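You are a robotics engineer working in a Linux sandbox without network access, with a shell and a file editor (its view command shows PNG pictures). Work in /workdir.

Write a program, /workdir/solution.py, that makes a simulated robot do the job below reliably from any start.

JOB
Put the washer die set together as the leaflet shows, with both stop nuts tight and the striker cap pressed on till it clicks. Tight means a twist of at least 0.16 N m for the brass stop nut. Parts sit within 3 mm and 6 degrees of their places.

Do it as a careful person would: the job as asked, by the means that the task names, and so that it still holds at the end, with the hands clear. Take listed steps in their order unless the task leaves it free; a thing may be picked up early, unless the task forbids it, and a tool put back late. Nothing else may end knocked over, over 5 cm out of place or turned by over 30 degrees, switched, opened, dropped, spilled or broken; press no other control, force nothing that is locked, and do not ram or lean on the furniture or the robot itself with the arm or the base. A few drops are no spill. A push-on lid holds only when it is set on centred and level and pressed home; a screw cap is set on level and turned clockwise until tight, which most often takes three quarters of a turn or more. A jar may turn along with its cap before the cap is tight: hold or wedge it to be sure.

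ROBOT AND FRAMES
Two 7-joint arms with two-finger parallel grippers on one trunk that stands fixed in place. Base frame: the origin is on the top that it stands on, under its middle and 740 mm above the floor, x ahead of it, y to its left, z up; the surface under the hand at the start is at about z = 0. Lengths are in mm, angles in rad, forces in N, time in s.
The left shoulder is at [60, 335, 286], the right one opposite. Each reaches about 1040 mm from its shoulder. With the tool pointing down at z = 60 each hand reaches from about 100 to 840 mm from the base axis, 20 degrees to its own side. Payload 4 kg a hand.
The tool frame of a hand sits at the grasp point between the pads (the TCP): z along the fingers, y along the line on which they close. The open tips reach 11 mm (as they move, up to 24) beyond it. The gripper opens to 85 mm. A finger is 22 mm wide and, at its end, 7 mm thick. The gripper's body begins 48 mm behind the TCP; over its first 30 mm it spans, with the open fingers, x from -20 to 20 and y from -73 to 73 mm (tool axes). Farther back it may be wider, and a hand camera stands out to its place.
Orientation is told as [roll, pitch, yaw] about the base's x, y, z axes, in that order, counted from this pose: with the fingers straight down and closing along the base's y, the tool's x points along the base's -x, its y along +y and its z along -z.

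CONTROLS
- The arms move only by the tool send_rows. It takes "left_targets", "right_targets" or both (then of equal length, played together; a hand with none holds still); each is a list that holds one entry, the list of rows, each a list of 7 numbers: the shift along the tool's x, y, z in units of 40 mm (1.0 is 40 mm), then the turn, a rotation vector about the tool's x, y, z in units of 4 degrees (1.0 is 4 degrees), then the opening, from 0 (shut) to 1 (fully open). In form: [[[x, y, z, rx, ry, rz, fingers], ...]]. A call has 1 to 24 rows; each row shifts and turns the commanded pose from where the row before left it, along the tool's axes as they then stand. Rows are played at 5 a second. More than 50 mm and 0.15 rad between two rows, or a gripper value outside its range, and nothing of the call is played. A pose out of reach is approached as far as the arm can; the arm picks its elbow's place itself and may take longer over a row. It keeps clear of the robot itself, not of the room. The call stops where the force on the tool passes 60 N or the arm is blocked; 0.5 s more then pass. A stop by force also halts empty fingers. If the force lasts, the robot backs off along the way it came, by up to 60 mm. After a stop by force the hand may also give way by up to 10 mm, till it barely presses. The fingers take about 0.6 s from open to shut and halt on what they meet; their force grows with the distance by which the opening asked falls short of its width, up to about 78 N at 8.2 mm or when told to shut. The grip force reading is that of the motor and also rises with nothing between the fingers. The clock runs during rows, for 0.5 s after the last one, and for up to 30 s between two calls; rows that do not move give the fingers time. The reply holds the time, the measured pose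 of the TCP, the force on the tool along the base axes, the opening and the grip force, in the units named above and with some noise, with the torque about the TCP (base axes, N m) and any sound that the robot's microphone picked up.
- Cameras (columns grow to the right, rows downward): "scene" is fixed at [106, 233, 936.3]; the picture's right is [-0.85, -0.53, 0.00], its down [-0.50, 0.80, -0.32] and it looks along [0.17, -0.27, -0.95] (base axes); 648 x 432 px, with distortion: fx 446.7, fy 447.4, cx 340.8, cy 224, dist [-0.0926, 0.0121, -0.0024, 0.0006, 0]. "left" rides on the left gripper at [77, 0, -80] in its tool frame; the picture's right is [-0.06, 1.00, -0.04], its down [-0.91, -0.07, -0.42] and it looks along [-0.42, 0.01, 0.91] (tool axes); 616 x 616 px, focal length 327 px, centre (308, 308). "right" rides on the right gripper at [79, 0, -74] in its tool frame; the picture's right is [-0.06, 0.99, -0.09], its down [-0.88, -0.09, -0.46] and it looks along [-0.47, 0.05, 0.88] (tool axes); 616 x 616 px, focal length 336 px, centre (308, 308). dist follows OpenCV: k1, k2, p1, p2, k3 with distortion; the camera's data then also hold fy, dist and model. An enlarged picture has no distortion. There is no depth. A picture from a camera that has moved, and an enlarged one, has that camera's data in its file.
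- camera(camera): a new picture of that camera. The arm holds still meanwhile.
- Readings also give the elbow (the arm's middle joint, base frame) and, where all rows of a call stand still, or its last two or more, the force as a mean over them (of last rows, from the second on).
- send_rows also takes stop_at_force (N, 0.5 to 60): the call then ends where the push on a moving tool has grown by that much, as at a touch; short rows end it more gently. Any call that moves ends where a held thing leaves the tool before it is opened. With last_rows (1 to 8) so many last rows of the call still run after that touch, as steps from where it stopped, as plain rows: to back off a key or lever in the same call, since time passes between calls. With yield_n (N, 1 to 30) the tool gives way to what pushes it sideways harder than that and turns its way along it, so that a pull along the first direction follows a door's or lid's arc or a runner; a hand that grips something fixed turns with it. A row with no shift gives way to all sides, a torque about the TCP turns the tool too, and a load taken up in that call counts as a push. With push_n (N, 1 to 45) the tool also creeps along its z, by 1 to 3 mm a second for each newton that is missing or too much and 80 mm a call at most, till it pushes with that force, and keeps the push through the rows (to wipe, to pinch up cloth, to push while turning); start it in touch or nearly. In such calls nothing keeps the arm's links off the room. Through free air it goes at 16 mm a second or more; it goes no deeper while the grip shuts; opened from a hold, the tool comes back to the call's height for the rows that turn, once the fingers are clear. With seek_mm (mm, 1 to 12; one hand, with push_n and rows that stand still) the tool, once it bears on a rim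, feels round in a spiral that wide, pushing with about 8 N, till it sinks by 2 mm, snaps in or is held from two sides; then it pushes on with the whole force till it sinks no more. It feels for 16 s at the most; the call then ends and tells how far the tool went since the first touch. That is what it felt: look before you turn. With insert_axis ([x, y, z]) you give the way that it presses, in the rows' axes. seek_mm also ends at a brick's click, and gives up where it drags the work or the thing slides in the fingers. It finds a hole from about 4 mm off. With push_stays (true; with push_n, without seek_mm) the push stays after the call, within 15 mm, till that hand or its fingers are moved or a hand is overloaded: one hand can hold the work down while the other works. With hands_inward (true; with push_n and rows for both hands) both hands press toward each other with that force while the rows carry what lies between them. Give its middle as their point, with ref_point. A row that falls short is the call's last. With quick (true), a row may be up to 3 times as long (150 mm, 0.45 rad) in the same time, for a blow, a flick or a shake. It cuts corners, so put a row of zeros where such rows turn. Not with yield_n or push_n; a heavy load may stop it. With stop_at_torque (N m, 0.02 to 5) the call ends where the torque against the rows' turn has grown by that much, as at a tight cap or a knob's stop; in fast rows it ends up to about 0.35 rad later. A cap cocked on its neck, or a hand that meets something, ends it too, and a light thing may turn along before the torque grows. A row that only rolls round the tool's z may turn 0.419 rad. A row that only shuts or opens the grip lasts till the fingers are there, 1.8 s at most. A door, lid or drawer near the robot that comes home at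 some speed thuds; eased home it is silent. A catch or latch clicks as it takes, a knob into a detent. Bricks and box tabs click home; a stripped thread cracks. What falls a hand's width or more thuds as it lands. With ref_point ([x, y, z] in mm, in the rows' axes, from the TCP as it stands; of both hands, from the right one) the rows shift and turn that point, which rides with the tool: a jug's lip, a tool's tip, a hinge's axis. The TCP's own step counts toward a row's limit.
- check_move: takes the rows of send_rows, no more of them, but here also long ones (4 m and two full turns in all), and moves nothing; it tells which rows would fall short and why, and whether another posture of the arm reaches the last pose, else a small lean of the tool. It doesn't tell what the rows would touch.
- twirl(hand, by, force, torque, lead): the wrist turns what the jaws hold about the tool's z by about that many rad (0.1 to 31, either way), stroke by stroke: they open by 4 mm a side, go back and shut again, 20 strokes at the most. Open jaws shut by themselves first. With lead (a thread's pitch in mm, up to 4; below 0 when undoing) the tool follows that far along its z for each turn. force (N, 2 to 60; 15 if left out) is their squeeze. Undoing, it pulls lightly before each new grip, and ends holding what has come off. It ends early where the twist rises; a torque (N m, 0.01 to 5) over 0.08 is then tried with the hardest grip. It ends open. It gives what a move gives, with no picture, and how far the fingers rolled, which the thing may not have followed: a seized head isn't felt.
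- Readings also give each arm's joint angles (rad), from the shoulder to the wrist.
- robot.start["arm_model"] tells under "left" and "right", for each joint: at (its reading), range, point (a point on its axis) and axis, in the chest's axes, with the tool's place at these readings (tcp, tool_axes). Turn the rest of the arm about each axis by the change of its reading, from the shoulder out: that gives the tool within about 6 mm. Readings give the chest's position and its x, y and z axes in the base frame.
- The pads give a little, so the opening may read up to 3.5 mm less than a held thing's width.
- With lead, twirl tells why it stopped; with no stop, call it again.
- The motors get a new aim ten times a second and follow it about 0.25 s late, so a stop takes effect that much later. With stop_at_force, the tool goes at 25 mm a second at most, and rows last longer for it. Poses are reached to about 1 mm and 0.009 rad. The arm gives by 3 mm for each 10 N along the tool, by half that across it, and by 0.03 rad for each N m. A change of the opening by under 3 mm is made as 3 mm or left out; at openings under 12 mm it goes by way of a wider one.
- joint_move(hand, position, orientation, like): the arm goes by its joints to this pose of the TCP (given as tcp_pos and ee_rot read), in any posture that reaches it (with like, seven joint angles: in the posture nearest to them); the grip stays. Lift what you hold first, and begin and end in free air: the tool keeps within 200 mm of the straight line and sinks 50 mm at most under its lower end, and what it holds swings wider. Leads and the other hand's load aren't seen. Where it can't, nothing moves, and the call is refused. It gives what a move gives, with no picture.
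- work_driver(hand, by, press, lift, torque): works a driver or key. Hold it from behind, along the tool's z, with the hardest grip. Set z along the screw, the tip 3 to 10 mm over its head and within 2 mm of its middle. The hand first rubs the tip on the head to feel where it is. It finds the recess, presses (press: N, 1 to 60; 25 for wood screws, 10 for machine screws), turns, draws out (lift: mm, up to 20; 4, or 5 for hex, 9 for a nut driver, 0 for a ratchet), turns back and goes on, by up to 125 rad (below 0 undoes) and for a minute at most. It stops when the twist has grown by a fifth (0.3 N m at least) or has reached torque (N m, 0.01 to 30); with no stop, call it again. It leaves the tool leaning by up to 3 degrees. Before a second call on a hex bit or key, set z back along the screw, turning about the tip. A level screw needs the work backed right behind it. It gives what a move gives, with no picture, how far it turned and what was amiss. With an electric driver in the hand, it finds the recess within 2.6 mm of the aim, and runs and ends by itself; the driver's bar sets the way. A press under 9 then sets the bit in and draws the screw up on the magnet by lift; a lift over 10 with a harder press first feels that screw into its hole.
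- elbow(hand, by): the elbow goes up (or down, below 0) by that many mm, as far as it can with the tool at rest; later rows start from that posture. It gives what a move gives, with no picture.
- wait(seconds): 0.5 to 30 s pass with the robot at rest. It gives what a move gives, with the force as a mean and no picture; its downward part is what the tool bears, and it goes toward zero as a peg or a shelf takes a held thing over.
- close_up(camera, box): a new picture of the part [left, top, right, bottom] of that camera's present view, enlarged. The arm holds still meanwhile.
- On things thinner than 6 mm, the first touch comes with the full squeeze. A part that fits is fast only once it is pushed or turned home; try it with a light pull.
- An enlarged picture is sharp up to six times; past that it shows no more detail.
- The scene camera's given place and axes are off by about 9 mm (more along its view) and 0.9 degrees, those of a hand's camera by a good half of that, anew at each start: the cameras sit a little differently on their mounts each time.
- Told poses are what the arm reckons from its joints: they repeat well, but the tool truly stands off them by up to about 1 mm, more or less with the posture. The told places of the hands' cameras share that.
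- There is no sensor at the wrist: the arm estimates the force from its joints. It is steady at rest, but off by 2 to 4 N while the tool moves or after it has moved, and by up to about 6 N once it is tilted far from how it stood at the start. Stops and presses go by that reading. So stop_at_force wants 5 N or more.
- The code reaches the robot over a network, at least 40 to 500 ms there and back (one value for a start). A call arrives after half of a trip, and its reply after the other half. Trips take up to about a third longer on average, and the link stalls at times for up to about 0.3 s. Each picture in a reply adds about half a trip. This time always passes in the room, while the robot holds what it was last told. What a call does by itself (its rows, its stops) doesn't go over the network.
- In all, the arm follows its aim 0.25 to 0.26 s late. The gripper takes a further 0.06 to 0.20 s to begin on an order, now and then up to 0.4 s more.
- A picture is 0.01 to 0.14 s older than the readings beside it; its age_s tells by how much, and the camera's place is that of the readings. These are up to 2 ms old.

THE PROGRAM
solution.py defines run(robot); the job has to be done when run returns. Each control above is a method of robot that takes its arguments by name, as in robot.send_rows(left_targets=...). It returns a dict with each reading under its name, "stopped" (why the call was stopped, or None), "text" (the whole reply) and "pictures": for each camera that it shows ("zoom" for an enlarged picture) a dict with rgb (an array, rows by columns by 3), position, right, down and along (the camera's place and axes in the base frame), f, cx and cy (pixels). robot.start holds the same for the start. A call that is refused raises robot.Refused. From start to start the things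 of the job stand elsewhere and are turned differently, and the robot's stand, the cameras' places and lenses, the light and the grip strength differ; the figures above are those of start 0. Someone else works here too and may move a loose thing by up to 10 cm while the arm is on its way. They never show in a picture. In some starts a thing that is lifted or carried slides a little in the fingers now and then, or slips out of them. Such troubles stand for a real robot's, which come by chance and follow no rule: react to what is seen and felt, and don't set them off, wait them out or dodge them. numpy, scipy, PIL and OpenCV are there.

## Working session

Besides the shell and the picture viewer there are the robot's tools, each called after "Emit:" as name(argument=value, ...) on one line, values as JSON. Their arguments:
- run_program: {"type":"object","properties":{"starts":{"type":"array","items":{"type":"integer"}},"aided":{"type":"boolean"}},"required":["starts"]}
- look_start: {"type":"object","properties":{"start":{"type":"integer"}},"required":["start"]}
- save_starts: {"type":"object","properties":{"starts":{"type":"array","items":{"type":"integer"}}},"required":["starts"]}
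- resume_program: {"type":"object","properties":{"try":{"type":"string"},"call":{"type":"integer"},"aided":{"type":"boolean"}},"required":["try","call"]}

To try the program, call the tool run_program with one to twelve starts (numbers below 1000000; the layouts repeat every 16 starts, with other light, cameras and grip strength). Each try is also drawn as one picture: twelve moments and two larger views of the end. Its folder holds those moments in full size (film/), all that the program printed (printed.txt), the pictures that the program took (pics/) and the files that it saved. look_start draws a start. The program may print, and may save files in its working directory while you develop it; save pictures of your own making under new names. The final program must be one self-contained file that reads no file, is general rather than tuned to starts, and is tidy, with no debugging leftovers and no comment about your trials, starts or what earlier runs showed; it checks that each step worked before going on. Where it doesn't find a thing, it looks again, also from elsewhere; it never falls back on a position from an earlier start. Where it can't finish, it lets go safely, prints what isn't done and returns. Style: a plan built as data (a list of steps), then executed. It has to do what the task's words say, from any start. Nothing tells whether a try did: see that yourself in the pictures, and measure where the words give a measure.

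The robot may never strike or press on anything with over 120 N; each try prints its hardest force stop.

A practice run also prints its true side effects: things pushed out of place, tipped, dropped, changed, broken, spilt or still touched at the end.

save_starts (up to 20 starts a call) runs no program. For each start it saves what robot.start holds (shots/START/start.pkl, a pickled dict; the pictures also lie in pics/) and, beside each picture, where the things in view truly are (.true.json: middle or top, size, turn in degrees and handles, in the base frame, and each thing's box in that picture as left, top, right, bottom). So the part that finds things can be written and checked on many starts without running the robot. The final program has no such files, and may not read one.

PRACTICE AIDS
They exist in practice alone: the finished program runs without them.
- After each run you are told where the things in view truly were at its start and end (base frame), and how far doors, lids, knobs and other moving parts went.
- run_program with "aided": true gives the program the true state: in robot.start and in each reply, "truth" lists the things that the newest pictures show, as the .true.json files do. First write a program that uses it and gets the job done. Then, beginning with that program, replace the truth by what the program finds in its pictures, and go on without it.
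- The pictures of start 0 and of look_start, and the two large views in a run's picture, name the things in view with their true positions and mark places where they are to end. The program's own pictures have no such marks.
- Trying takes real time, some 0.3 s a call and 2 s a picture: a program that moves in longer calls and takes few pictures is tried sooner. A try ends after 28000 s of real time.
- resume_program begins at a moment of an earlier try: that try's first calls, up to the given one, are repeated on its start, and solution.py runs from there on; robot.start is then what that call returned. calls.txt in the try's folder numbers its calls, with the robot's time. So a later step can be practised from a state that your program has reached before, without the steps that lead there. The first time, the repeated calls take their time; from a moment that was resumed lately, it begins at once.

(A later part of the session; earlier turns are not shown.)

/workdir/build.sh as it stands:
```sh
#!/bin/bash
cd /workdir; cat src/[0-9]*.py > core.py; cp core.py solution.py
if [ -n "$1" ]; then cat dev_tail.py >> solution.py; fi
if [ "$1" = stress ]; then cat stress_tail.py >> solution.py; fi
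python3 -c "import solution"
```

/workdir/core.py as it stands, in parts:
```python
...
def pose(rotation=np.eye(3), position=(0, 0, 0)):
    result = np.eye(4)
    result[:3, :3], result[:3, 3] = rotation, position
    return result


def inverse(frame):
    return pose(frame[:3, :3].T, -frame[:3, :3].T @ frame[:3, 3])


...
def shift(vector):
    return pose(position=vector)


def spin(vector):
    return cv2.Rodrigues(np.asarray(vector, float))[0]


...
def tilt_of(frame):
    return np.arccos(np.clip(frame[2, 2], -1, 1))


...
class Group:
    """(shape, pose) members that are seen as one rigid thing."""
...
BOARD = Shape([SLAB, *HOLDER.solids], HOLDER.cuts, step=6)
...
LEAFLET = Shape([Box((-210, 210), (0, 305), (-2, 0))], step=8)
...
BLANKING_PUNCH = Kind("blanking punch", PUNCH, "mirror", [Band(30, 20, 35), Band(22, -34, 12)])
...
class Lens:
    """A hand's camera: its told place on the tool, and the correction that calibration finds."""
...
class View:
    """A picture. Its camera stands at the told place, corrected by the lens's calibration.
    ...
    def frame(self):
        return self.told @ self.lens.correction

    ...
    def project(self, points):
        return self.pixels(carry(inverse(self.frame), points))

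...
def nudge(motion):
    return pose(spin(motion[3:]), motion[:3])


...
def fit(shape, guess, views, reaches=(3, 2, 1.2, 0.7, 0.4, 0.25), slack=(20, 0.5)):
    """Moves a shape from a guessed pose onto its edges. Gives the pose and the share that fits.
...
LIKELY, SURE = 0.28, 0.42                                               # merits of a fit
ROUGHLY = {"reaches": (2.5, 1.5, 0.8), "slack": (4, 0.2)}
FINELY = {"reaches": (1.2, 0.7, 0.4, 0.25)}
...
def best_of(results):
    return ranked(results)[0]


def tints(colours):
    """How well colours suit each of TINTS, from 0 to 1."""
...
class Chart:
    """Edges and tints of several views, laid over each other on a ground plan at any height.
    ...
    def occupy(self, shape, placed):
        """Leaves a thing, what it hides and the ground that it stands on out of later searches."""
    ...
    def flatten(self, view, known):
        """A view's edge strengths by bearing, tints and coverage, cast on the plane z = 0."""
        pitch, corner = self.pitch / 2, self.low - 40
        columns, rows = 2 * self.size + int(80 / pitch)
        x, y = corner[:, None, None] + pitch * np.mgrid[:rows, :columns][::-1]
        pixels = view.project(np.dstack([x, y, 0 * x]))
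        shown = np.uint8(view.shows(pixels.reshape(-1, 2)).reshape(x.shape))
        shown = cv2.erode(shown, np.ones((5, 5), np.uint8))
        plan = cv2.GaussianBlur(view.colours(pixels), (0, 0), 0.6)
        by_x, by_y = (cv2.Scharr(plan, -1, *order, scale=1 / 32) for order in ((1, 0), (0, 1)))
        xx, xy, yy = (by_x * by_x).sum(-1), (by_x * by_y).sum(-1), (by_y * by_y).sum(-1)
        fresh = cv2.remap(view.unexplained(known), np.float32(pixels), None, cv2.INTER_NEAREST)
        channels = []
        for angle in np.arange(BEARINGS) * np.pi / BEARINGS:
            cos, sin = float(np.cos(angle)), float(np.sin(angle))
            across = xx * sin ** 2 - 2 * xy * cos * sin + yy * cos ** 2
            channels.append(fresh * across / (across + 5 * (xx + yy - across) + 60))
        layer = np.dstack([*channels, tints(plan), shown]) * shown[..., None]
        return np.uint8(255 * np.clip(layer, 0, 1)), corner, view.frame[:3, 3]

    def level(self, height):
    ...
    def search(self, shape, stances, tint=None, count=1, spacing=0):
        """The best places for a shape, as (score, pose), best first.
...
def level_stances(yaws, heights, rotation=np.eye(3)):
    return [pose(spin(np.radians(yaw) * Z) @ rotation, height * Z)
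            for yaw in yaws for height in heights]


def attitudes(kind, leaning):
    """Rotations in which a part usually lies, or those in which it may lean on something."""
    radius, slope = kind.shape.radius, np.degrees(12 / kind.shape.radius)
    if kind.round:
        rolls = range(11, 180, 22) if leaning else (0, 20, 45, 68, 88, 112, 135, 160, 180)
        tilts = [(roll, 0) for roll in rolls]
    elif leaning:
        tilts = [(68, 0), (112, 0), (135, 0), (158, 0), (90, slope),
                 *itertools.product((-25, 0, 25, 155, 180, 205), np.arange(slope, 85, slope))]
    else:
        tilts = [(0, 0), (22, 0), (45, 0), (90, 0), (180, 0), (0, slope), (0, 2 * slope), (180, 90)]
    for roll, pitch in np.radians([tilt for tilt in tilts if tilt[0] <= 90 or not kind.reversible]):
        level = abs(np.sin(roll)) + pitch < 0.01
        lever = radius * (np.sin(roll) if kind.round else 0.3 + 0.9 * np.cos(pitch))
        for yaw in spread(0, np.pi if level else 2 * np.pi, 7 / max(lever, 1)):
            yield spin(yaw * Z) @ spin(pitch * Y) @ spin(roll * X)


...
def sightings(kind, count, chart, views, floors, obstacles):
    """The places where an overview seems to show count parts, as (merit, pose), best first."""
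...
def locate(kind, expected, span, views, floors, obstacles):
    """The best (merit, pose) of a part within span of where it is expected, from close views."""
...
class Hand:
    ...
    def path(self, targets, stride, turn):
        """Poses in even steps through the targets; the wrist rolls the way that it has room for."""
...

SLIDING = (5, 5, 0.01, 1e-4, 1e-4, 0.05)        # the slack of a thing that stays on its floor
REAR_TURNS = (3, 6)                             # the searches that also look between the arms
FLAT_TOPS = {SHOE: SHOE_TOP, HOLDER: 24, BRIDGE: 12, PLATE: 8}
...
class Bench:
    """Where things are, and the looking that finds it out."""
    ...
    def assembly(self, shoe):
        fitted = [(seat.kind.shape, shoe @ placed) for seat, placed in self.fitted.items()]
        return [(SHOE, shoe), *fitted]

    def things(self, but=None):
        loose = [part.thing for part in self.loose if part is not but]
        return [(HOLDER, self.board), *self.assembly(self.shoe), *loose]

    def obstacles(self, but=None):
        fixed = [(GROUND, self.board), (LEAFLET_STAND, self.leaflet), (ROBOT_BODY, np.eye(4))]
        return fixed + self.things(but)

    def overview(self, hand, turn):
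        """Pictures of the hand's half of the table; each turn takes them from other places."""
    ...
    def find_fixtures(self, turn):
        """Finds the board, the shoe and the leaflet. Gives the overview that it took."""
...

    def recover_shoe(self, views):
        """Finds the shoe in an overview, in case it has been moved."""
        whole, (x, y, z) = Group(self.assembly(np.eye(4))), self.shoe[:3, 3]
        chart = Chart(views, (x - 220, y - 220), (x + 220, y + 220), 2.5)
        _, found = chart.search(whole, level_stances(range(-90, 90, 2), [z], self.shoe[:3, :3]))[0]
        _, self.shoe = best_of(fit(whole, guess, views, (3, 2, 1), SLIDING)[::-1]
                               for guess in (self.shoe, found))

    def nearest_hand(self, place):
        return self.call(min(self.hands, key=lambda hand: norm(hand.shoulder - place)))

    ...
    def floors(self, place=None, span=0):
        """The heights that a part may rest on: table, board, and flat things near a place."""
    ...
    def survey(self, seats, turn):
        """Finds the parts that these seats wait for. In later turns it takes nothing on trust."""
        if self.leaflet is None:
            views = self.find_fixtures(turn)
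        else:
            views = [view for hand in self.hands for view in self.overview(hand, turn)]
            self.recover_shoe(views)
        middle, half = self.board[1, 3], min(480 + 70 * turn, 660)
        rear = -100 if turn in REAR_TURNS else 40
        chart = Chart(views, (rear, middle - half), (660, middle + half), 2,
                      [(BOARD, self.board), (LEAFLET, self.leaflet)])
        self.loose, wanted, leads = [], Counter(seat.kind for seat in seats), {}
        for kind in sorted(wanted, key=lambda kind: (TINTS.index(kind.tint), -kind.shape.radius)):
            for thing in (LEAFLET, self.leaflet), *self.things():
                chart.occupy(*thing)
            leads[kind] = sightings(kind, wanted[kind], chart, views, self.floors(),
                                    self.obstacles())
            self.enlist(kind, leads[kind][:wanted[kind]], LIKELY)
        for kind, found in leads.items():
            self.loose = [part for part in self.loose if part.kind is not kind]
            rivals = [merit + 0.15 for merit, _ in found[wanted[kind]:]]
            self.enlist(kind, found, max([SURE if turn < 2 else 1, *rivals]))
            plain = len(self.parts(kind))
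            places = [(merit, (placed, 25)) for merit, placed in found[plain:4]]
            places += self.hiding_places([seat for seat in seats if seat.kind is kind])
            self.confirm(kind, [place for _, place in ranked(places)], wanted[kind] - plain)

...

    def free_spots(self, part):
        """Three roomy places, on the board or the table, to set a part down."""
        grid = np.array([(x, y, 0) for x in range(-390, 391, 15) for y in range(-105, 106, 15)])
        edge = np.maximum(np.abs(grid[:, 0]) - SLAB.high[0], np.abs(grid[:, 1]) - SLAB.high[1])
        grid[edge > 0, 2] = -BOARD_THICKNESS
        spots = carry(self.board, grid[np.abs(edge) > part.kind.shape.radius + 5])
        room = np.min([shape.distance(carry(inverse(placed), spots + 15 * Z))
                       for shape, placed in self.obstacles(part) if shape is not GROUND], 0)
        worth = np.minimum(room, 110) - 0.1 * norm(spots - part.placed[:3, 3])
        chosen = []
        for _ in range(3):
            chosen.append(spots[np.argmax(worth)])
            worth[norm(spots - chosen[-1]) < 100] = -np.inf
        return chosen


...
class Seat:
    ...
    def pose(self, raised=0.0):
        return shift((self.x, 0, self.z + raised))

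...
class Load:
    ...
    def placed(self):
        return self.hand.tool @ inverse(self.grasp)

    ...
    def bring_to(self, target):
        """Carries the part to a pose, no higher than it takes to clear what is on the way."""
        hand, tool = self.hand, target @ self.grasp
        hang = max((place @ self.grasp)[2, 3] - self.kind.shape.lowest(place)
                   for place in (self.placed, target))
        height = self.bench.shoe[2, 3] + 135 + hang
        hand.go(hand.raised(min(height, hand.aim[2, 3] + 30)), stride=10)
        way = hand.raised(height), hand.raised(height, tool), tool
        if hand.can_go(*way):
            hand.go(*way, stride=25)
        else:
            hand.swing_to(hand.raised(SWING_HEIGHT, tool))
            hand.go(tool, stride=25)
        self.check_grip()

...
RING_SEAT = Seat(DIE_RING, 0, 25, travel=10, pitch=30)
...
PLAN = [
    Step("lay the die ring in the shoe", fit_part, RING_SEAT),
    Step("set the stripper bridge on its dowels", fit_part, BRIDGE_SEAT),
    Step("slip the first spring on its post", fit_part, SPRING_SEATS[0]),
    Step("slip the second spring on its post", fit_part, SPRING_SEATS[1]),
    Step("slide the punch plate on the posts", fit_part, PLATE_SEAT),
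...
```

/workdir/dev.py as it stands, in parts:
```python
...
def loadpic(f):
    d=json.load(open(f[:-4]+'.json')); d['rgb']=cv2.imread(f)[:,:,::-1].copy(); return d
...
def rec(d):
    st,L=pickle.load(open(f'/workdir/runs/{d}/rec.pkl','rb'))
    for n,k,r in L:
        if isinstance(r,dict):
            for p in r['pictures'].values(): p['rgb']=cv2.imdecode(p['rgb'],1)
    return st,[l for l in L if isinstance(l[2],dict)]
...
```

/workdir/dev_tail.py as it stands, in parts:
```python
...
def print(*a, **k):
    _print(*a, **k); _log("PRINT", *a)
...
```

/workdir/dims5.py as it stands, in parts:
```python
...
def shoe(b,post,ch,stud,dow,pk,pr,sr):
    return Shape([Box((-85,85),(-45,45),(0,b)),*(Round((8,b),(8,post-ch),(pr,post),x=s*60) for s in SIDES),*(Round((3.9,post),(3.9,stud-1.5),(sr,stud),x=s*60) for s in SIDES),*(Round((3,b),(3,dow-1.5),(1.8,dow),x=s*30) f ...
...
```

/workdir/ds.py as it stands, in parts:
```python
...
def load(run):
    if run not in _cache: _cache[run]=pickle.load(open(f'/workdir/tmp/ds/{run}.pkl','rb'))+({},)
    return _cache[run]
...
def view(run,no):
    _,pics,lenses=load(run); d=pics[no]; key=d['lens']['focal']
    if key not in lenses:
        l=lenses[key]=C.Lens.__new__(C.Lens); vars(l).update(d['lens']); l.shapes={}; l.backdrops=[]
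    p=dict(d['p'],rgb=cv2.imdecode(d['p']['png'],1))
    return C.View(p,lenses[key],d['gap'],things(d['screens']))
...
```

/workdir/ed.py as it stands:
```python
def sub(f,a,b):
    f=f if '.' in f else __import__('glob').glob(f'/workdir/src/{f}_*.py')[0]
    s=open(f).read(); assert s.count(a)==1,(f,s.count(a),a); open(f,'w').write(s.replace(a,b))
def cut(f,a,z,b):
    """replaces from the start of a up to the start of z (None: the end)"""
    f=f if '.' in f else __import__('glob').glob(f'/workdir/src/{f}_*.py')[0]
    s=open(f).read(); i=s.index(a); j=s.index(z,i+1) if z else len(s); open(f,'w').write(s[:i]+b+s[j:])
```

```bash
cd /workdir; ls -la --time-style=full-iso runs/020_start43/log.txt runs/020_start4[0-7]/log.txt runs/020_start5*/log.txt | cut -c30-; ls runs/020_start43/pics | tail -9; grep "calibrate_hand\|fit#[1-8] " runs/020_start43/log.txt | cut -c1-200; grep "survey" runs/020_start43/log.txt | cut -c1-260; free -m; cat /sys/fs/cgroup/memory.max /sys/fs/cgroup/memory.events 2>/dev/null; ps aux | grep -c python
```

```text
8 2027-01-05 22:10:54.237151156 +0000 runs/020_start40/log.txt
5 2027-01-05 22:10:57.806916801 +0000 runs/020_start41/log.txt
4 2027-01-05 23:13:23.572918308 +0000 runs/020_start42/log.txt
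5 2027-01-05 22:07:24.354907798 +0000 runs/020_start43/log.txt
5 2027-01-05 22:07:24.354907798 +0000 runs/020_start43/log.txt
1 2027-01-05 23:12:27.888103579 +0000 runs/020_start44/log.txt
3 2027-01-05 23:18:40.715088167 +0000 runs/020_start45/log.txt
1 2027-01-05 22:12:58.532173379 +0000 runs/020_start46/log.txt
9 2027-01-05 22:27:12.086957894 +0000 runs/020_start47/log.txt
4 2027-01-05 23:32:55.549277900 +0000 runs/020_start50/log.txt
9 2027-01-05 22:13:39.126923605 +0000 runs/020_start51/log.txt
6 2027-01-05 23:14:50.888069371 +0000 runs/020_start53/log.txt
5 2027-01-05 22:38:17.184590303 +0000 runs/020_start55/log.txt
459_zoom.png
470_left.json
470_left.png
472_left.json
472_left.png
475_right.json
475_right.png
477_right.json
477_right.png
[15 32s]   fit#1 calibrate_hand SHOE q0.76 [393.3 -64.8   3.2] t0.0 y-93.3 moved [-0.  0. -0.]
[15 32s] calibrate_hand left corr [-2.2  4.9  1.4] [ 0.2  0.4 -0.2] shoe [393.3 -64.8   3.2] t0.0 y-93.3 cpu 2.8
[31 74s]   fit#2 calibrate_hand SHOE q0.77 [394.  -64.4   3.8] t0.0 y-93.3 moved [-0.  0. -0.]
[31 74s] calibrate_hand right corr [7.1 4.4 2. ] [ 0.4  0.3 -0. ] shoe [394.  -64.4   3.8] t0.0 y-93.3 cpu 2.9
[31 74s]   fit#3 find_fixtures BOARD q0.63 [359.  -62.4   3.5] t0.0 y-93.3 moved [-1.5  0.6 -0. ]
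[31 74s]   fit#4 find_fixtures LEAFLET q0.78 [550.1 -75.7  -3. ] t60.2 y-90.3 moved [-1.9  0.3  4.5]
[49 157s]   fit#8 take RING q0.72 [ 440.2 -264.7   14.9] t0.2 y-90.0 moved [-0.  -0.3  0.3]
[42 138s] survey spring[306 105  33] spring[380 262   5] cap[475 -38  15] bridge[438 126  15] nut[ 188 -270    0] nut[ 379 -298   12] ring[ 440 -264   13] plate[251 -67  12] punch[ 519 -144   12] cpu 55.9
[93 300s] survey spring[306 105  34] spring[380 262   5] cap[475 -37  15] bridge[385  60  15] nut[ 380 -298   12] nut[ 189 -271    0] plate[251 -67  12] punch[ 519 -143   13] cpu 48.5
[155 504s] survey spring[305 104  33] spring[380 262   5] cap[475 -37  15] bridge[403  82  15] nut[ 379 -298   12] nut[ 189 -270    0] plate[251 -67  11] punch[ 519 -144   12] cpu 67.0
[228 789s] survey spring[305 105  33] spring[380 261   5] cap[520  73   2] bridge[475 -75  15] nut[ 189 -270    0] nut[ 379 -298   12] plate[251 -67  10] punch[ 519 -144   12] cpu 168.1
[327 1105s] survey spring[305 104  34] spring[380 262   5] cap[520  73   3] bridge[419 132  24] nut[ 189 -270    0] nut[ 379 -298   12] plate[251 -67  11] punch[ 519 -144   12] cpu 95.7
[405 1326s] survey spring[305 105  33] spring[380 262   5] cap[520  73   2] bridge[485 336  13] nut[ 379 -298   12] nut[ 189 -270    0] plate[251 -67  11] punch[ 519 -144   12] cpu 65.5
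               total        used        free      shared  buff/cache   available
Mem:            3983         277        3786          13          89        3706
Swap:              0           0           0
2
```

```bash
cd /workdir && grep -n "def loadpic" -A8 dev.py; cat runs/020_start43/pics/470_left.json | head -c 600; echo; ls runs/020_start43/pics | head -8; cat > tmp/h43.py <<'E'
import sys,types,faulthandler,time,json,resource; sys.path.insert(0,'/workdir')
from dev import *
faulthandler.dump_traceback_later(240,exit=True)
d='runs/020_start43/pics/'
st,_=pickle.load(open('runs/020_start42/rec.pkl','rb')); B=Bench(types.SimpleNamespace(start=st))
P={n:loadpic(d+n+'.png') for n in ('470_left','472_left','475_right','477_right')}
V={}
for h,c in zip(B.hands,([-2.2,4.9,1.4,.2,.4,-.2],[7.1,4.4,2,.4,.3,0])):
    tools=[]; h.swing_to=tools.append; h.look=lambda:None; B.call=lambda h:h; B.overview(h,6)
    ps=[p for n,p in P.items() if h.name in n]
    h.lens=Lens(ps[0],tools[0]); h.lens.correction=nudge(np.r_[c[:3],np.radians(c[3:])]); print(h.lens.mount[:3,3])
    V[h]=[View(p,h.lens,85) for p in ps]
B.overview=lambda h,t:V[h]
B.shoe=pose(spin(np.radians(-93.3)*Z),(393.6,-64.5,3.5)); B.board=pose(spin(np.radians(-93.3)*Z),(359,-62.4,3.5))
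B.leaflet=pose(spin(np.radians(-90.3)*Z)@spin(np.radians(60.2)*X),(550.1,-75.7,-3)); B.fitted[RING_SEAT]=RING_SEAT.pose()
import core
s0=core.sightings
def s(kind,*a):
    r=s0(kind,*a); print(kind.name,['%.2f %s'%(m,p[:3,3].astype(int)) for m,p in r[:4]],time.process_time(),resource.getrusage(0).ru_maxrss//1000,flush=True); return r
core.sightings=s; B.confirm=lambda *a:None
B.survey([x.seat for x in PLAN[1:] if x.action is fit_part],6)
E
timeout 400 python3 - < tmp/h43.py
```

```text
4:def loadpic(f):
5-    d=json.load(open(f[:-4]+'.json')); d['rgb']=cv2.imread(f)[:,:,::-1].copy(); return d
6-def mklens(): return types.SimpleNamespace(correction=np.eye(4))
7-SH={'die shoe':SHOE,'die ring':RING,'yellow stripper bridge':BRIDGE,'blue die spring':SPRING,'punch plate':PLATE,'blanking punch':PUNCH,'red striker cap':CAP,'brass stop nut':NUT}
8-def truth(s): return json.load(open(f'/workdir/shots/{s%16}/pics/000_scene.true.json'))['things']
9-def tpose(t):
10-    c=np.array(t['centre'])
11-    if 'shoe' in t['name'] or 'washer' in t['name']: c[2]=t['foot_top_z'][0]
12-    return pose(spin(Z*np.radians(t['yaw'])),c)
{"position": [219.1, 252.9, 477.8], "right": [-0.1985, 0.9793, 0.0409], "down": [0.9612, 0.1864, 0.2031], "along": [0.1913, 0.0797, -0.9783], "f": 360.9, "cx": 308.0, "cy": 308.0, "age_s": 0.041}
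000_left.json
000_left.png
000_right.json
000_right.png
000_scene.json
000_scene.png
004_left.json
004_left.png
[ 79.39   5.53 -77.81]
[ 80.71   0.15 -78.98]
die spring ['0.67 [305 105  34]', '0.09 [ 189 -258   23]', '0.08 [ 373 -636   21]', '0.07 [ 369 -284   34]'] 7.870423177 657
striker cap ['0.54 [518  74   5]', '0.31 [505  69  25]', '0.09 [ 189 -271    1]', '0.08 [ 379 -659   10]'] 10.247316444 657
stripper bridge ['0.67 [356 210  17]', '0.11 [218 -97  34]', '0.08 [277 -34  16]', '0.02 [ 511 -148   15]'] 16.60952669 657
stop nut ['0.61 [ 379 -298   12]', '0.59 [ 189 -270    0]', '0.04 [ 212 -110   12]', '0.04 [285 -21  14]'] 19.460746864 657
punch plate ['0.57 [251 -67  11]', '0.03 [-30 450   7]', '0.02 [210 -38  18]', '0.02 [ -34 -466   14]'] 27.195704947 657
blanking punch ['0.15 [ 517 -140   13]', '0.09 [117 337  35]', '0.08 [111 282  42]', '0.07 [ 39 269  39]'] 36.054927722 657
```

```bash
cd /workdir; python3 - <<'E'
import sys; sys.path.insert(0,'/workdir')
from ed import *
sub('3','''        layer = np.dstack([*channels, tints(plan), shown]) * shown[..., None]
        return np.uint8(255 * np.clip(layer, 0, 1)), corner, view.frame[:3, 3]
''','''        channels += [*np.moveaxis(tints(plan), -1, 0), 1]
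        layer = np.dstack([np.uint8(255 * channel * shown) for channel in channels])
        return layer, corner, view.frame[:3, 3]
''')
sub('3','''        x, y = corner[:, None, None] + pitch * np.mgrid[:rows, :columns][::-1]
        pixels = view.project(np.dstack([x, y, 0 * x]))
''','''        x, y = np.float32(corner[:, None, None] + pitch * np.mgrid[:rows, :columns][::-1])
        pixels = np.float32(view.project(np.dstack([x, y, 0 * x])))
''')
E
./build.sh; timeout 400 python3 - < tmp/h43.py | cut -c1-150; grep "plan_move stripper\|PRINT\|inspect strip" runs/020_start43/log.txt | grep -v none | cut -c1-190
```

```text
[ 79.39   5.53 -77.81]
[ 80.71   0.15 -78.98]
die spring ['0.67 [305 105  34]', '0.09 [ 189 -258   23]', '0.08 [ 373 -636   21]', '0.07 [ 369 -284   34]'] 8.315897151 522
striker cap ['0.54 [518  74   5]', '0.31 [505  69  25]', '0.09 [ 189 -271    1]', '0.08 [ 379 -659   10]'] 11.095293154 522
stripper bridge ['0.67 [356 210  17]', '0.11 [218 -97  34]', '0.08 [277 -34  16]', '0.02 [ 511 -148   15]'] 17.78223043 522
stop nut ['0.61 [ 379 -298   12]', '0.59 [ 189 -270    0]', '0.04 [ 212 -110   12]', '0.04 [285 -21  14]'] 20.495894947 522
punch plate ['0.57 [251 -67  11]', '0.03 [-30 450   7]', '0.02 [210 -38  18]', '0.02 [ -34 -466   14]'] 29.438993853 522
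blanking punch ['0.15 [ 517 -140   13]', '0.09 [117 337  35]', '0.08 [111 282  42]', '0.07 [ 39 269  39]'] 39.021651067 522
[68 194s] inspect stripper bridge merit 0.87 [438.5 125.8  15.3] t0.0 y-169.1 from [438.8 126.2  15.5] cpu 5.3
[68 194s] plan_move stripper bridge left cost 1.1 open 62 grasp z23.0 pitch 0; tool [438.5 125.8  38.3] t180.0 y10.9 -> [393.8 -64.8  62.5] t180.0 y-93.2 cpu 0.1
[71 213s] PRINT set the stripper bridge on its dowels: the stripper bridge is not where it was
[98 314s] inspect stripper bridge merit 0.85 [385.3  60.1  15.3] t0.0 y-170.5 from [385.9  60.5  16. ] cpu 5.3
[98 314s] plan_move stripper bridge left cost 4.2 open 85 grasp z13.5 pitch 0; tool [385.3  60.1  28.8] t180.0 y99.5 -> [430.  128.9  29. ] t180.0 y-90.0 cpu 1.0
[107 351s] PRINT set the stripper bridge on its dowels: the left hand was stopped: stopped in row 15 (left hand): the held thing left the tool; the commanded pose is now the measured one
[138 460s] inspect stripper bridge merit 0.78 [403.1  83.   15.7] t0.0 y128.1 from [403.   83.3  16.3] cpu 5.0
[160 519s] inspect stripper bridge merit 0.81 [403.2  82.9  15.6] t0.0 y128.1 from [403.1  83.   15.7] cpu 5.8
[160 519s] plan_move stripper bridge left cost 1.1 open 62 grasp z23.0 pitch 0; tool [403.2  82.9  38.6] t180.0 y-51.9 -> [393.9 -64.2  62.5] t180.0 y-93.2 cpu 0.0
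[170 547s] PRINT set the stripper bridge on its dowels: the left hand was stopped: dropped on purpose
[200 647s] inspect stripper bridge merit 0.79 [475.6 -75.4  15.7] t180.0 y95.0 from [475.1 -75.   15.8] cpu 4.5
[232 798s] inspect stripper bridge merit 0.79 [475.8 -75.5  15.7] t180.0 y95.0 from [475.6 -75.4  15.7] cpu 5.3
[232 798s] plan_move stripper bridge right cost 7.3 open 85 grasp z-6.5 pitch 180; tool [475.8 -75.5  22.2] t180.0 y5.0 -> [415.1 129.7  22. ] t180.0 y45.0 cpu 1.5
[250 860s] inspect stripper bridge merit 0.79 [414.8 130.   15.2] t180.0 y135.1 from [415.1 129.7  15.5] cpu 5.6
[250 860s] plan_move stripper bridge left cost 8.8 open 85 grasp z-8.5 pitch 120; tool [419.4 134.6  23.6] t120.0 y-134.9 -> [421.  135.7  32. ] t150.0 y45.0 cpu 1.6
[268 910s] inspect stripper bridge merit 0.70 [415.5 130.9  26.1] t89.9 y134.7 from [415.1 129.7  25.5] cpu 5.3
[268 910s] plan_move stripper bridge left cost 7.3 open 85 grasp z8.5 pitch 60; tool [409.5 124.9  32.6] t150.1 y-135.4 -> [486.1 327.5  11.9] t120.0 y-90.0 cpu 2.2
[277 935s] PRINT set the stripper bridge on its dowels: the left hand was stopped: stopped in row 5 (left hand): the held thing left the tool; the commanded pose is now the measured one
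[306 1026s] inspect stripper bridge merit 0.70 [419.5 132.8  24.8] t89.9 y-47.8 from [419.5 133.1  26.1] cpu 4.2
[332 1119s] inspect stripper bridge merit 0.71 [419.6 132.9  25.3] t89.9 y-47.8 from [419.5 132.8  24.8] cpu 5.1
[332 1119s] plan_move stripper bridge left cost 7.2 open 85 grasp z8.5 pitch 60; tool [413.3 127.2  31.8] t150.1 y-137.9 -> [486.1 327.5  11.9] t120.0 y-90.0 cpu 1.8
[350 1163s] inspect stripper bridge merit 0.87 [485.8 321.4   3.5] t0.0 y0.6 from [486.1 321.    3.5] cpu 5.2
[350 1163s] plan_move stripper bridge left cost 1.1 open 62 grasp z23.0 pitch 0; tool [485.8 321.4  26.5] t180.0 y0.6 -> [393.6 -64.5  62.5] t180.0 y-93.2 cpu 0.0
[359 1189s] PRINT set the stripper bridge on its dowels: the left hand was stopped: stopped in row 4 (left hand): the held thing left the tool; the commanded pose is now the measured one
[388 1283s] inspect stripper bridge merit 0.80 [485.8 336.4  13.6] t89.9 y-155.0 from [485.4 336.3  15.5] cpu 4.1
[410 1340s] inspect stripper bridge merit 0.83 [485.8 336.4  13.8] t90.0 y-155.0 from [485.8 336.4  13.6] cpu 5.5
[410 1340s] plan_move stripper bridge left cost 6.6 open 85 grasp z13.6 pitch 30; tool [480.  348.7  17.6] t120.0 y-65.0 -> [433.5 146.5  29.1] t150.0 y45.0 cpu 0.9
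[419 1364s] PRINT set the stripper bridge on its dowels: the left hand was stopped: stopped in row 12 (left hand): the held thing left the tool; the commanded pose is now the measured one
```

```bash
cd /workdir && for s in 42 50; do echo == $s; sed -n '/plan_move blanking/,$p' runs/020_start$s/log.txt | grep "plan_move\|PRINT\|inspect blank\|DROPPED\|drag_clear\|send_rows" | grep -v "none\|merit 0.[01]" | sed 's/; the commanded.*//; s/  */ /g' | cut -c1-170 | head -30; done
```

```text
== 42
[483 1636s] plan_move blanking punch right cost 1.1 open 48 grasp z45.5 pitch 0; tool [ 456.5 -181.8 88.5] t180.0 y-82.7 -> [412.6 -8.7 132.1] t180.0 y-167.6 cpu 0.1
[488 1659s] send_rows right {'stop_at_force': 10} pos [ 456.2 -182.9 88.3] F [-1.3, 0.5, 1.1] gap 48.4 | None | 
[492 1664s] send_rows right {} pos [ 456.6 -182.2 197.5] F [-1.1, -1.8, -1.1] gap 20.8 | stopped in row 4 (right hand): the held thing left the tool
[492 1664s] PRINT put the punch through the plate: the right hand was stopped: stopped in row 4 (right hand): the held thing left the tool
[509 1718s] inspect blanking punch merit 0.61 [ 455.2 -182.3 42.9] t0.0 y90.1 from [ 454.9 -182.3 43. ] cpu 2.9
[513 1725s] inspect blanking punch merit 0.72 [ 455.3 -182.2 42.6] t0.0 y87.5 from [ 455.2 -182.3 42.9] cpu 2.6
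[513 1725s] plan_move blanking punch right cost 1.1 open 48 grasp z45.5 pitch 0; tool [ 455.3 -182.2 88.1] t180.0 y-92.5 -> [412.2 -8.9 132.1] t180.0 y-167.2 cpu 0.1
[518 1748s] send_rows right {'stop_at_force': 10} pos [ 455.1 -183.1 88.3] F [-0.8, -0.8, 0.6] gap 48.4 | None | 
[523 1756s] send_rows right {} pos [ 442.4 -134.4 223.4] F [-2.1, -2.6, 0.1] gap 37.6 | None | heard: thud
[523 1756s] DROPPED at [ 442.4 -134.4 223.4]
[523 1756s] PRINT put the punch through the plate: the right hand was stopped: dropped on purpose
[544 1817s] inspect blanking punch merit 0.24 [441.5 -67.7 48.7] t94.7 y-3.9 from [ 442.3 -134.6 26.6] cpu 32.3
[562 1970s] inspect blanking punch merit 0.22 [440.7 -61.5 79.5] t102.1 y-3.5 from [408.9 -53.8 56.6] cpu 32.0
[570 2038s] inspect blanking punch merit 0.26 [ 477.1 -148.5 16.9] t101.6 y86.5 from [ 412.8 -150.3 18.6] cpu 28.1
[574 2070s] PRINT put the punch through the plate: no blanking punch was found
[594 2147s] inspect blanking punch merit 0.23 [441.6 -67.7 48.2] t95.5 y-4.4 from [ 442.3 -134.6 26.6] cpu 28.8
[598 2180s] inspect blanking punch merit 0.20 [426.5 -70.8 142. ] t21.8 y-79.1 from [412. -8.7 86.6] cpu 33.1
[618 2336s] inspect blanking punch merit 0.21 [ 477.3 -148.3 17.5] t81.8 y-90.6 from [ 412.8 -150.3 18.6] cpu 23.2
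[626 2392s] inspect blanking punch merit 0.21 [ 484.9 -144.3 26.6] t74.5 y101.2 from [ 478.9 -117.2 12.1] cpu 23.1
[630 2420s] PRINT put the punch through the plate: no blanking punch was found
[656 2524s] inspect blanking punch merit 0.22 [ 486.3 -150.5 28.5] t79.1 y86.5 from [ 482.9 -144.7 28.2] cpu 22.8
[660 2552s] inspect blanking punch merit 0.23 [441.8 -67.5 49.3] t93.6 y-3.9 from [ 442.3 -134.6 26.6] cpu 26.0
[669 2623s] inspect blanking punch merit 0.28 [414.8 -4.5 79.6] t169.7 y86.0 from [415.4 36.1 56.6] cpu 28.0
[678 2694s] inspect blanking punch merit 0.23 [ 471.2 -148.2 19.4] t80.7 y-91.3 from [ 412.8 -150.3 18.6] cpu 22.3
[688 2752s] PRINT put the punch through the plate: no blanking punch was found
[708 2826s] inspect blanking punch merit 0.23 [441.6 -67.7 49.1] t93.3 y-4.2 from [ 442.3 -134.6 26.6] cpu 24.8
[726 2962s] inspect blanking punch merit 0.21 [440.7 -61.9 80.5] t104.2 y-3.3 from [408.7 -54. 56.6] cpu 26.6
[740 3050s] inspect blanking punch merit 0.20 [ 476.9 -148.3 17.5] t81.6 y-92.5 from [ 412.8 -150.3 18.6] cpu 22.3
[745 3081s] PRINT put the punch through the plate: no blanking punch was found
[764 3150s] inspect blanking punch merit 0.25 [441.4 -67.7 48.6] t93.5 y-4.1 from [ 442.3 -134.6 26.6] cpu 26.3
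== 50
[641 2349s] plan_move blanking punch right cost 1.1 open 48 grasp z45.5 pitch 0; tool [ 469.9 -151.7 92. ] t180.0 y-78.9 -> [358.1 23.5 135.8] t180.0 y94.1 cpu 0.1
[646 2374s] send_rows right {'stop_at_force': 10} pos [ 469.8 -152. 92.3] F [-1.2, 0.1, -0.2] gap 48.4 | None | 
[651 2384s] send_rows right {} pos [408.8 -56.2 226.5] F [-1.2, -0.2, -0.2] gap 37.6 | None | heard: thud
[651 2384s] DROPPED at [408.8 -56.2 226.5]
[651 2384s] PRINT put the punch through the plate: the right hand was stopped: dropped on purpose
[706 2727s] PRINT put the punch through the plate: no blanking punch was found
[754 3010s] inspect blanking punch merit 0.20 [498.5 -34.9 23. ] t64.3 y178.9 from [486.6 -32.5 21.8] cpu 17.0
[764 3068s] PRINT put the punch through the plate: no blanking punch was found
[823 3424s] PRINT put the punch through the plate: no blanking punch was found
[860 3650s] inspect blanking punch merit 0.20 [497.1 -32. 26.2] t65.3 y-178.1 from [496. -33. 19.9] cpu 15.6
[877 3780s] PRINT put the punch through the plate: no blanking punch was found
[914 4011s] inspect blanking punch merit 0.23 [498.3 -34.8 22.3] t64.8 y-179.8 from [496.7 -33.1 18.7] cpu 14.6
[933 4113s] PRINT put the punch through the plate: no blanking punch was found
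[989 4441s] PRINT put the punch through the plate: no blanking punch was found
[1044 4778s] inspect blanking punch merit 0.20 [497.5 -32.4 26.4] t63.7 y-179.0 from [472.6 -49.4 44. ] cpu 18.9
[1044 4778s] PRINT put the punch through the plate: no blanking punch was found
[1048 4802s] PRINT Not done: put the punch through the plate; set the striker cap on the punch; press the striker cap home
```

```bash
cd /workdir && cat > tmp/slips.py <<'E'
import glob,re,numpy as np
tot=0;nl=0
for f in sorted(glob.glob('runs/01[048]_*/log.txt')+glob.glob('runs/020_*/log.txt')):
    out=[];lifts=0
    for l in open(f):
        m=re.match(r'\[(\d+) (\d+)s\]',l)
        if not m: continue
        t=int(m[2])
        if 'plan_move' in l and 'none' not in l: kind=l.split()[4]
        p=re.search(r'pos \[([^\]]*)\]',l)
        if p: p=np.array(p[1].split(),float)
        if "'stop_at_force': 10" in l: p0,t0=p,t; lifts+=1
        if 'send_rows' in l and 'left the tool' in l: out.append('%s %ds h%d d%d'%(kind,t-t0,p[2]-p0[2],np.hypot(*(p-p0)[:2])))
    tot+=len(out); nl+=1
    if out: print(f[5:-8],lifts,'; '.join(out))
print(tot,nl)
E
python3 - < tmp/slips.py
```

```text
010_start2 17 plate 7s h132 d44; nut 9s h148 d129
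010_start4 16 plate 4s h115 d0
010_start8 16 plate 4s h30 d0
010_start9 9 bridge 8s h12 d245; spring 5s h125 d0; nut 5s h107 d0
014_start10 18 punch 5s h115 d0; punch 6s h145 d42
014_start12 17 punch 3s h30 d0
014_start16 23 nut 3s h30 d0; nut 6s h147 d63; punch 4s h29 d0; punch 6s h134 d56
014_start31 18 bridge 5s h97 d0; bridge 3s h30 d0; nut 3s h30 d0
014_start9 7 spring 5s h98 d1
018_start33 27 plate 3s h29 d0; plate 3s h30 d0; punch 3s h29 d0; punch 3s h29 d0
018_start36 27 plate 3s h30 d0; punch 2s h30 d0
018_start38 31 bridge 6s h146 d35; plate 7s h147 d179; nut 7s h283 d42; nut 3s h30 d0; punch 5s h134 d5
020_start42 21 punch 5s h109 d0
020_start43 9 bridge 6s h135 d30; bridge 5s h114 d0; bridge 5s h100 d0; bridge 7s h146 d76
020_start50 25 plate 5s h110 d0; nut 4s h30 d0; nut 6s h129 d0
020_start53 14 nut 5s h151 d23
38 42
```

```bash
cd /workdir && ls runs/020_start42 | grep "punch_0.2" | head -20 | tr '\n' ' '; ls runs/020_start50 | grep "punch_0.2" | tr '\n' ' '; python3 - <<'E'
import cv2,glob,numpy as np
g=lambda p:cv2.resize(cv2.imread(glob.glob(p)[0]),(700,350))
cv2.imwrite('tmp/a.jpg',np.vstack([np.hstack([g('runs/020_start42/o*_n570_*'),g('runs/020_start42/o*_n656_*')]),np.hstack([g('runs/020_start50/o*_n754_*'),g('runs/020_start50/o*_n914_*')])]))
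E
```

```text
o095_n544_punch_0.24.jpg o099_n562_punch_0.22.jpg o101_n570_punch_0.26.jpg o106_n594_punch_0.23.jpg o107_n598_punch_0.20.jpg o111_n618_punch_0.21.jpg o113_n626_punch_0.21.jpg o119_n656_punch_0.22.jpg o120_n660_punch_0.23.jpg o122_n669_punch_0.28.jpg o124_n678_punch_0.23.jpg o130_n708_punch_0.23.jpg o134_n726_punch_0.21.jpg o137_n740_punch_0.20.jpg o142_n764_punch_0.25.jpg o146_n782_punch_0.20.jpg o147_n786_punch_0.22.jpg o158_n838_punch_0.20.jpg o159_n842_punch_0.26.jpg o136_n754_punch_0.20.jpg o158_n860_punch_0.20.jpg o170_n914_punch_0.23.jpg o198_n1044_punch_0.20.jpg 
```

View /workdir/tmp/a.jpg

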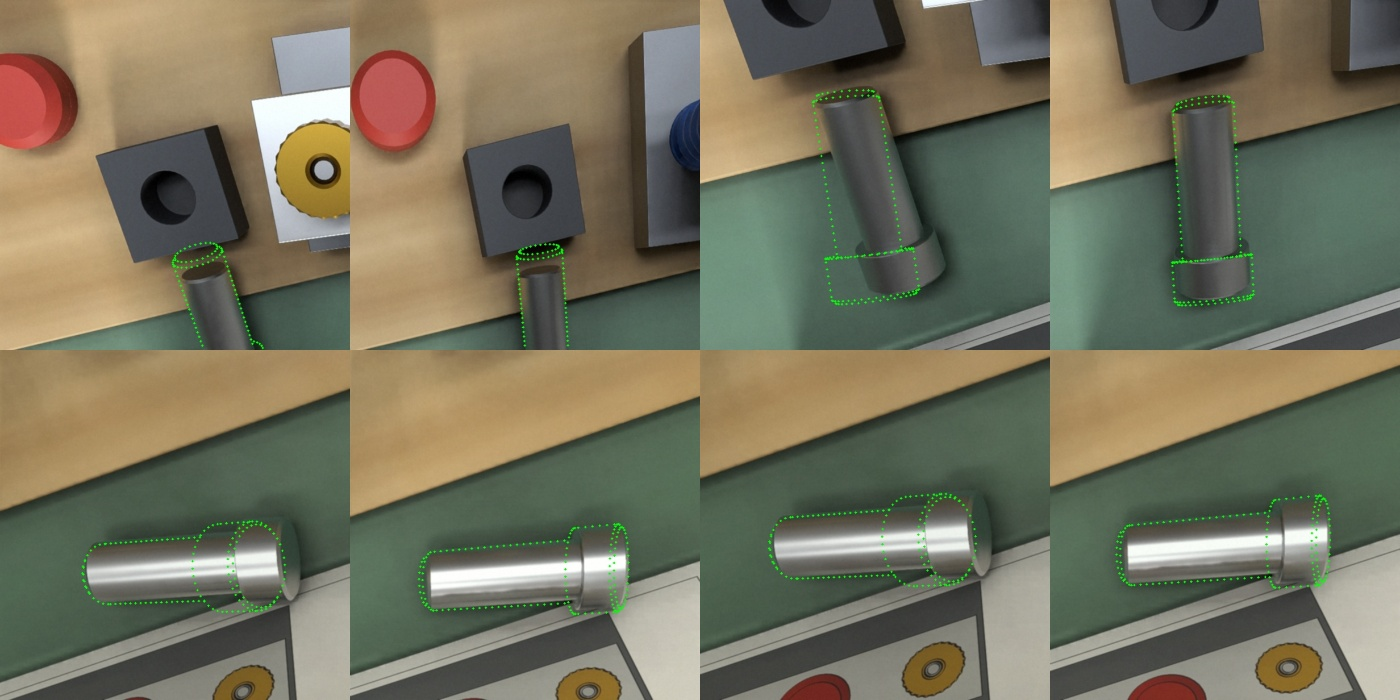

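```bash
cd /workdir && grep "DROPPED\|PRINT" runs/020_start44/log.txt | head -8 | cut -c1-150; python3 - <<'E'
import cv2,glob,numpy as np
F=sorted(glob.glob('runs/020_start44/film/*')); G=sorted(glob.glob('runs/020_start43/film/*')); H=sorted(glob.glob('runs/020_start53/film/*'))
g=lambda p:cv2.resize(cv2.imread(p),(600,400))
cv2.imwrite('tmp/a.jpg',np.vstack([np.hstack([g(F[2]),g(F[-1])]),np.hstack([g(G[-1]),g(H[-1])])]))
E
```

```text
[73 200s] DROPPED at [305.4 256.8 178. ]
[73 200s] PRINT set the stripper bridge on its dowels: the left hand was stopped: dropped on purpose
[126 343s] DROPPED at [381.2 147.  211.5]
[126 343s] PRINT slip the first spring on its post: the left hand was stopped: dropped on purpose
[197 715s] DROPPED at [346.  254.9 213.3]
[197 715s] PRINT slip the first spring on its post: the left hand was stopped: dropped on purpose
[298 1110s] PRINT slip the second spring on its post: no die spring was found
[354 1414s] PRINT slip the second spring on its post: no die spring was found
```

View /workdir/tmp/a.jpg

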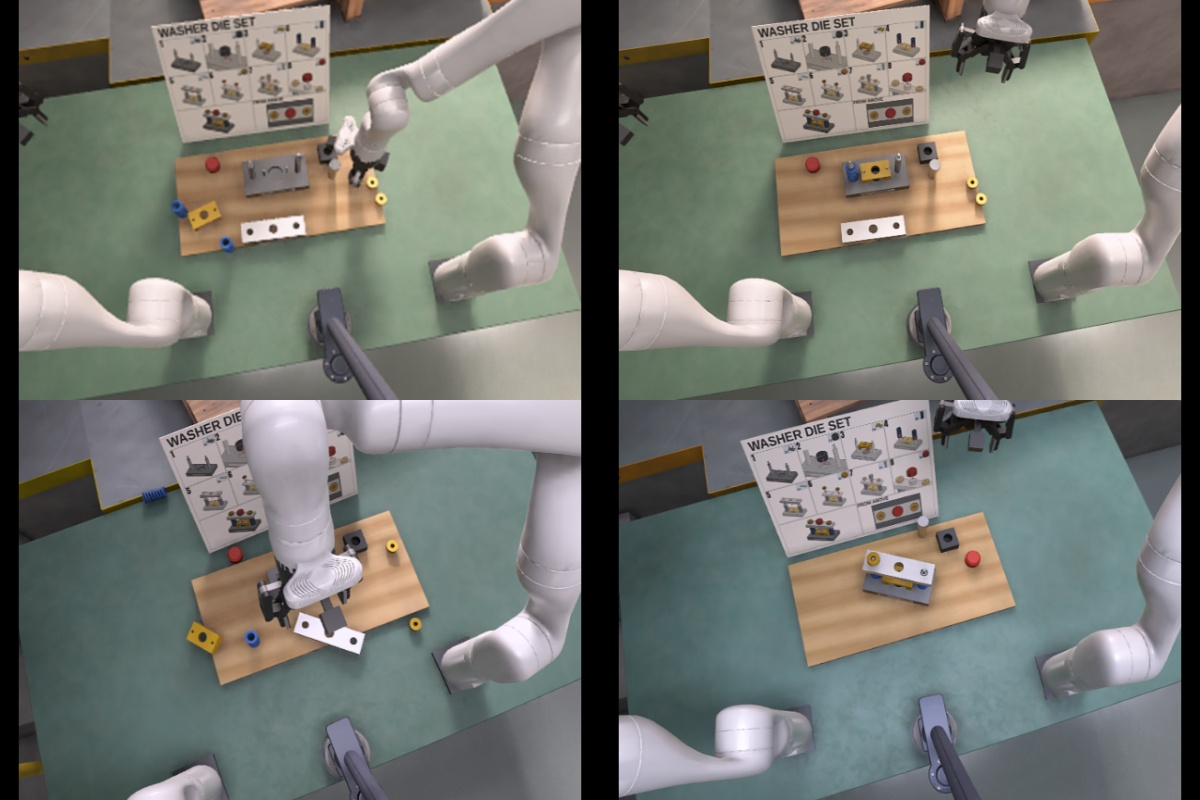

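```bash
cd /workdir && cat > tmp/e4.py <<'E'
import sys; sys.path.insert(0,'/workdir')
from ed import *
cut('6','    def recover_shoe(','    def nearest_hand','''    def follow_fixtures(self, turn):
        """Finds the shoe and the leaflet anew, which may have been moved. Gives its overview."""
        views = [view for hand in self.hands for view in self.overview(hand, turn)]
        self.shoe = refind(Group(self.assembly(np.eye(4))), self.shoe, views, 220, 90)
        self.leaflet = refind(LEAFLET, self.leaflet, views, 320, 24)
        return views

''')
sub('6','''        if self.leaflet is None:
            views = self.find_fixtures(turn)
        else:
            views = [view for hand in self.hands for view in self.overview(hand, turn)]
            self.recover_shoe(views)
''','''        views = self.find_fixtures(turn) if self.leaflet is None else self.follow_fixtures(turn)
''')
sub('6','''        rear = -100 if turn in REAR_TURNS else 40
        chart = Chart(views, (rear, middle - half), (660, middle + half), 2,''','''        rear, front = (-100, 660) if turn in REAR_TURNS else (40, 660 if turn < 2 else 800)
        chart = Chart(views, (rear, middle - half), (front, middle + half), 2,''')
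sub('6','''    def free_spots(self''','''    def headroom(self, *tools):
        """The height above which a load clears the assembly and the leaflet between tool poses."""
        sheet = max(tool[2, 3] + (60 - (inverse(self.leaflet) @ tool)[2, 3]) / self.leaflet[2, 2]
                    for tool in tools)
        return self.shoe[2, 3] + np.clip(sheet, 135, 280)

    def free_spots(self''')
sub('7','height = self.bench.shoe[2, 3] + 135 + hang','height = self.bench.headroom(hand.aim, tool) + hang')
sub('3','''def attitudes(''','''def refind(shape, placed, views, span, degrees):
    """The pose of a thing that may have slid and turned on its floor, within a span."""
    x, y, z = placed[:3, 3]
    chart = Chart(views, (x - span, y - span), (x + span, y + span), 2.5)
    stances = level_stances(np.linspace(-degrees, degrees, 91), [z], placed[:3, :3])
    guesses = placed, chart.search(shape, stances)[0][1]
    return best_of(fit(shape, guess, views, (3, 2, 1), SLIDING)[::-1] for guess in guesses)[1]


def attitudes(''')
sub('6','''SLIDING = (5, 5, 0.01, 1e-4, 1e-4, 0.05)        # the slack of a thing that stays on its floor
''','')
sub('3','''ROUGHLY = {''','''SLIDING = (5, 5, 0.01, 1e-4, 1e-4, 0.05)                                # slack on a level floor
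ROUGHLY = {''')
E
python3 - < tmp/e4.py && ./build.sh && cat > tmp/p42.py <<'E'
import sys,types,re,time; sys.path.insert(0,'/workdir')
from dev import *
import core
np.set_printoptions(precision=1,suppress=True)
def nums(s): return np.array(re.findall(r'-?\d+\.?\d*',s),float)
def P(l):
    m=re.search(r'q\S+ (\[.*?\]) t(\S+) y(\S+)',l); return pose(spin(np.radians(float(m[3]))*Z)@spin(np.radians(float(m[2]))*X),nums(m[1]))
def setup(d):
    st,L=pickle.load(open(f'runs/{d}/rec.pkl','rb')); L=[x for x in L if not isinstance(x[2],str)]; log=open(f'runs/{d}/log.txt').read().split('\n')
    B=Bench(types.SimpleNamespace(start=st)); H={h.name:h for h in B.hands}
    for l in log:
        m=re.search(r'calibrate_hand (\w+) corr (\[.*?\]) (\[.*?\])',l)
        if m: H[m[1]].lens.correction=nudge(np.r_[nums(m[2]),np.radians(nums(m[3]))])
        if 'find_fixtures BOARD' in l: B.board=P(l)
        if 'find_fixtures LEAFLET' in l: B.leaflet=P(l)
        if 'GROUP' in l: B.shoe=P(l)
    def V(i,scr=()):
        n,k,r=L[i]; p,=r['pictures'].values(); return View(dict(p,rgb=cv2.imdecode(p['rgb'],1)),H[k['camera']].lens,85,scr)
    return B,L,V,log
f=lambda T:'%s t%.0f y%.1f'%(T[:3,3],np.degrees(tilt_of(T)),np.degrees(np.arctan2(T[1,0],T[0,0])))
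if __name__=='__main__':
  for d,ns in ('020_start42',(656,570)),('020_start50',(754,914)):
    B,L,V,log=setup(d); B.fitted={s.seat:s.seat.pose() for s in PLAN[:9]}; old=B.leaflet
    ends=sorted({int(l[1:].split()[0]) for l in log if 'ranked GROUP' in l})
    for e in ends[-8:-3]:
        views=[V(i) for i in range(e) if L[i][0]=='camera' and i>e-16][-4:]
        B.leaflet=refind(LEAFLET,old,views,320,24); print(d,e,f(old),'->',f(B.leaflet),end=' ')
        c=Chart(views,(300,-300),(660,200),2,[(BOARD,B.board),(LEAFLET,B.leaflet)])
        for t in (LEAFLET,B.leaflet),*B.things(): c.occupy(*t)
        print(['%.2f %s'%(m,p[:3,3].astype(int)) for m,p in sightings(BLANKING_PUNCH,1,c,views,B.floors(),B.obstacles())[:2]],flush=True)
    for n in ns:
        l=[l for l in log if l.startswith('[%d '%n) and 'inspect' in l][0]; g=shift(nums(l.split('from')[1])[:3])
        views=[V(i,B.things()) for i in (n-3,n-1)]
        m,T=locate(BLANKING_PUNCH,g,65,views,B.floors(),B.obstacles()); print('   locate',n,'%.2f'%m,f(T),flush=True)
E
timeout 570 python3 - < tmp/p42.py
```

```text
020_start42 394 [503.9   2.4  -0.5] t60 y-88.3 -> [503.9   2.2  -0.4] t60 y-88.3 ['0.39 [ 456 -181   42]', '0.13 [344  54  43]']
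020_start42 505 [503.9   2.4  -0.5] t60 y-88.3 -> [503.9   2.4  -0.5] t60 y-88.3 ['0.37 [ 455 -182   42]', '0.10 [ 367 -200   46]']
020_start42 536 [503.9   2.4  -0.5] t60 y-88.3 -> [532.   -3.7   0.3] t60 y-82.4 ['0.40 [ 486 -148   14]', '0.09 [ 367 -200   47]']
020_start42 586 [503.9   2.4  -0.5] t60 y-88.3 -> [503.1  -1.8  -2.1] t60 y-88.4 ['0.17 [ 492 -146   32]', '0.11 [ 343 -183   44]']
020_start42 642 [503.9   2.4  -0.5] t60 y-88.3 -> [532.2  -3.9   0.7] t60 y-82.9 ['0.37 [ 487 -148   13]', '0.11 [ 355 -177   43]']
   locate 656 0.61 [ 487.  -148.8   14.7] t99 y88.1
   locate 570 0.18 [ 476.9 -148.5   16.8] t80 y-90.5
020_start50 524 [494.1  33.2   3.5] t60 y-84.6 -> [494.1  33.    3.5] t60 y-84.5 ['0.43 [ 469 -152   46]', '0.10 [ 381 -175   48]']
020_start50 664 [494.1  33.2   3.5] t60 y-84.6 -> [511.7  33.1   3.7] t60 y-83.0 ['0.21 [499 -32  11]', '0.10 [ 387 -226   46]']
020_start50 718 [494.1  33.2   3.5] t60 y-84.6 -> [511.6  33.    3.5] t60 y-83.0 ['0.23 [500 -32  11]', '0.09 [ 389 -226   46]']
020_start50 776 [494.1  33.2   3.5] t60 y-84.6 -> [511.7  32.8   3.5] t60 y-83.0 ['0.20 [499 -33  12]', '0.11 [ 378 -218   46]']
020_start50 834 [494.1  33.2   3.5] t60 y-84.6 -> [511.7  32.5   3.5] t60 y-82.9 ['0.19 [499 -32  13]', '0.13 [ 394 -205   52]']
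   locate 754 0.45 [500.  -32.2  12.6] t86 y172.7
   locate 914 0.46 [500.  -32.   11.4] t86 y174.1
```

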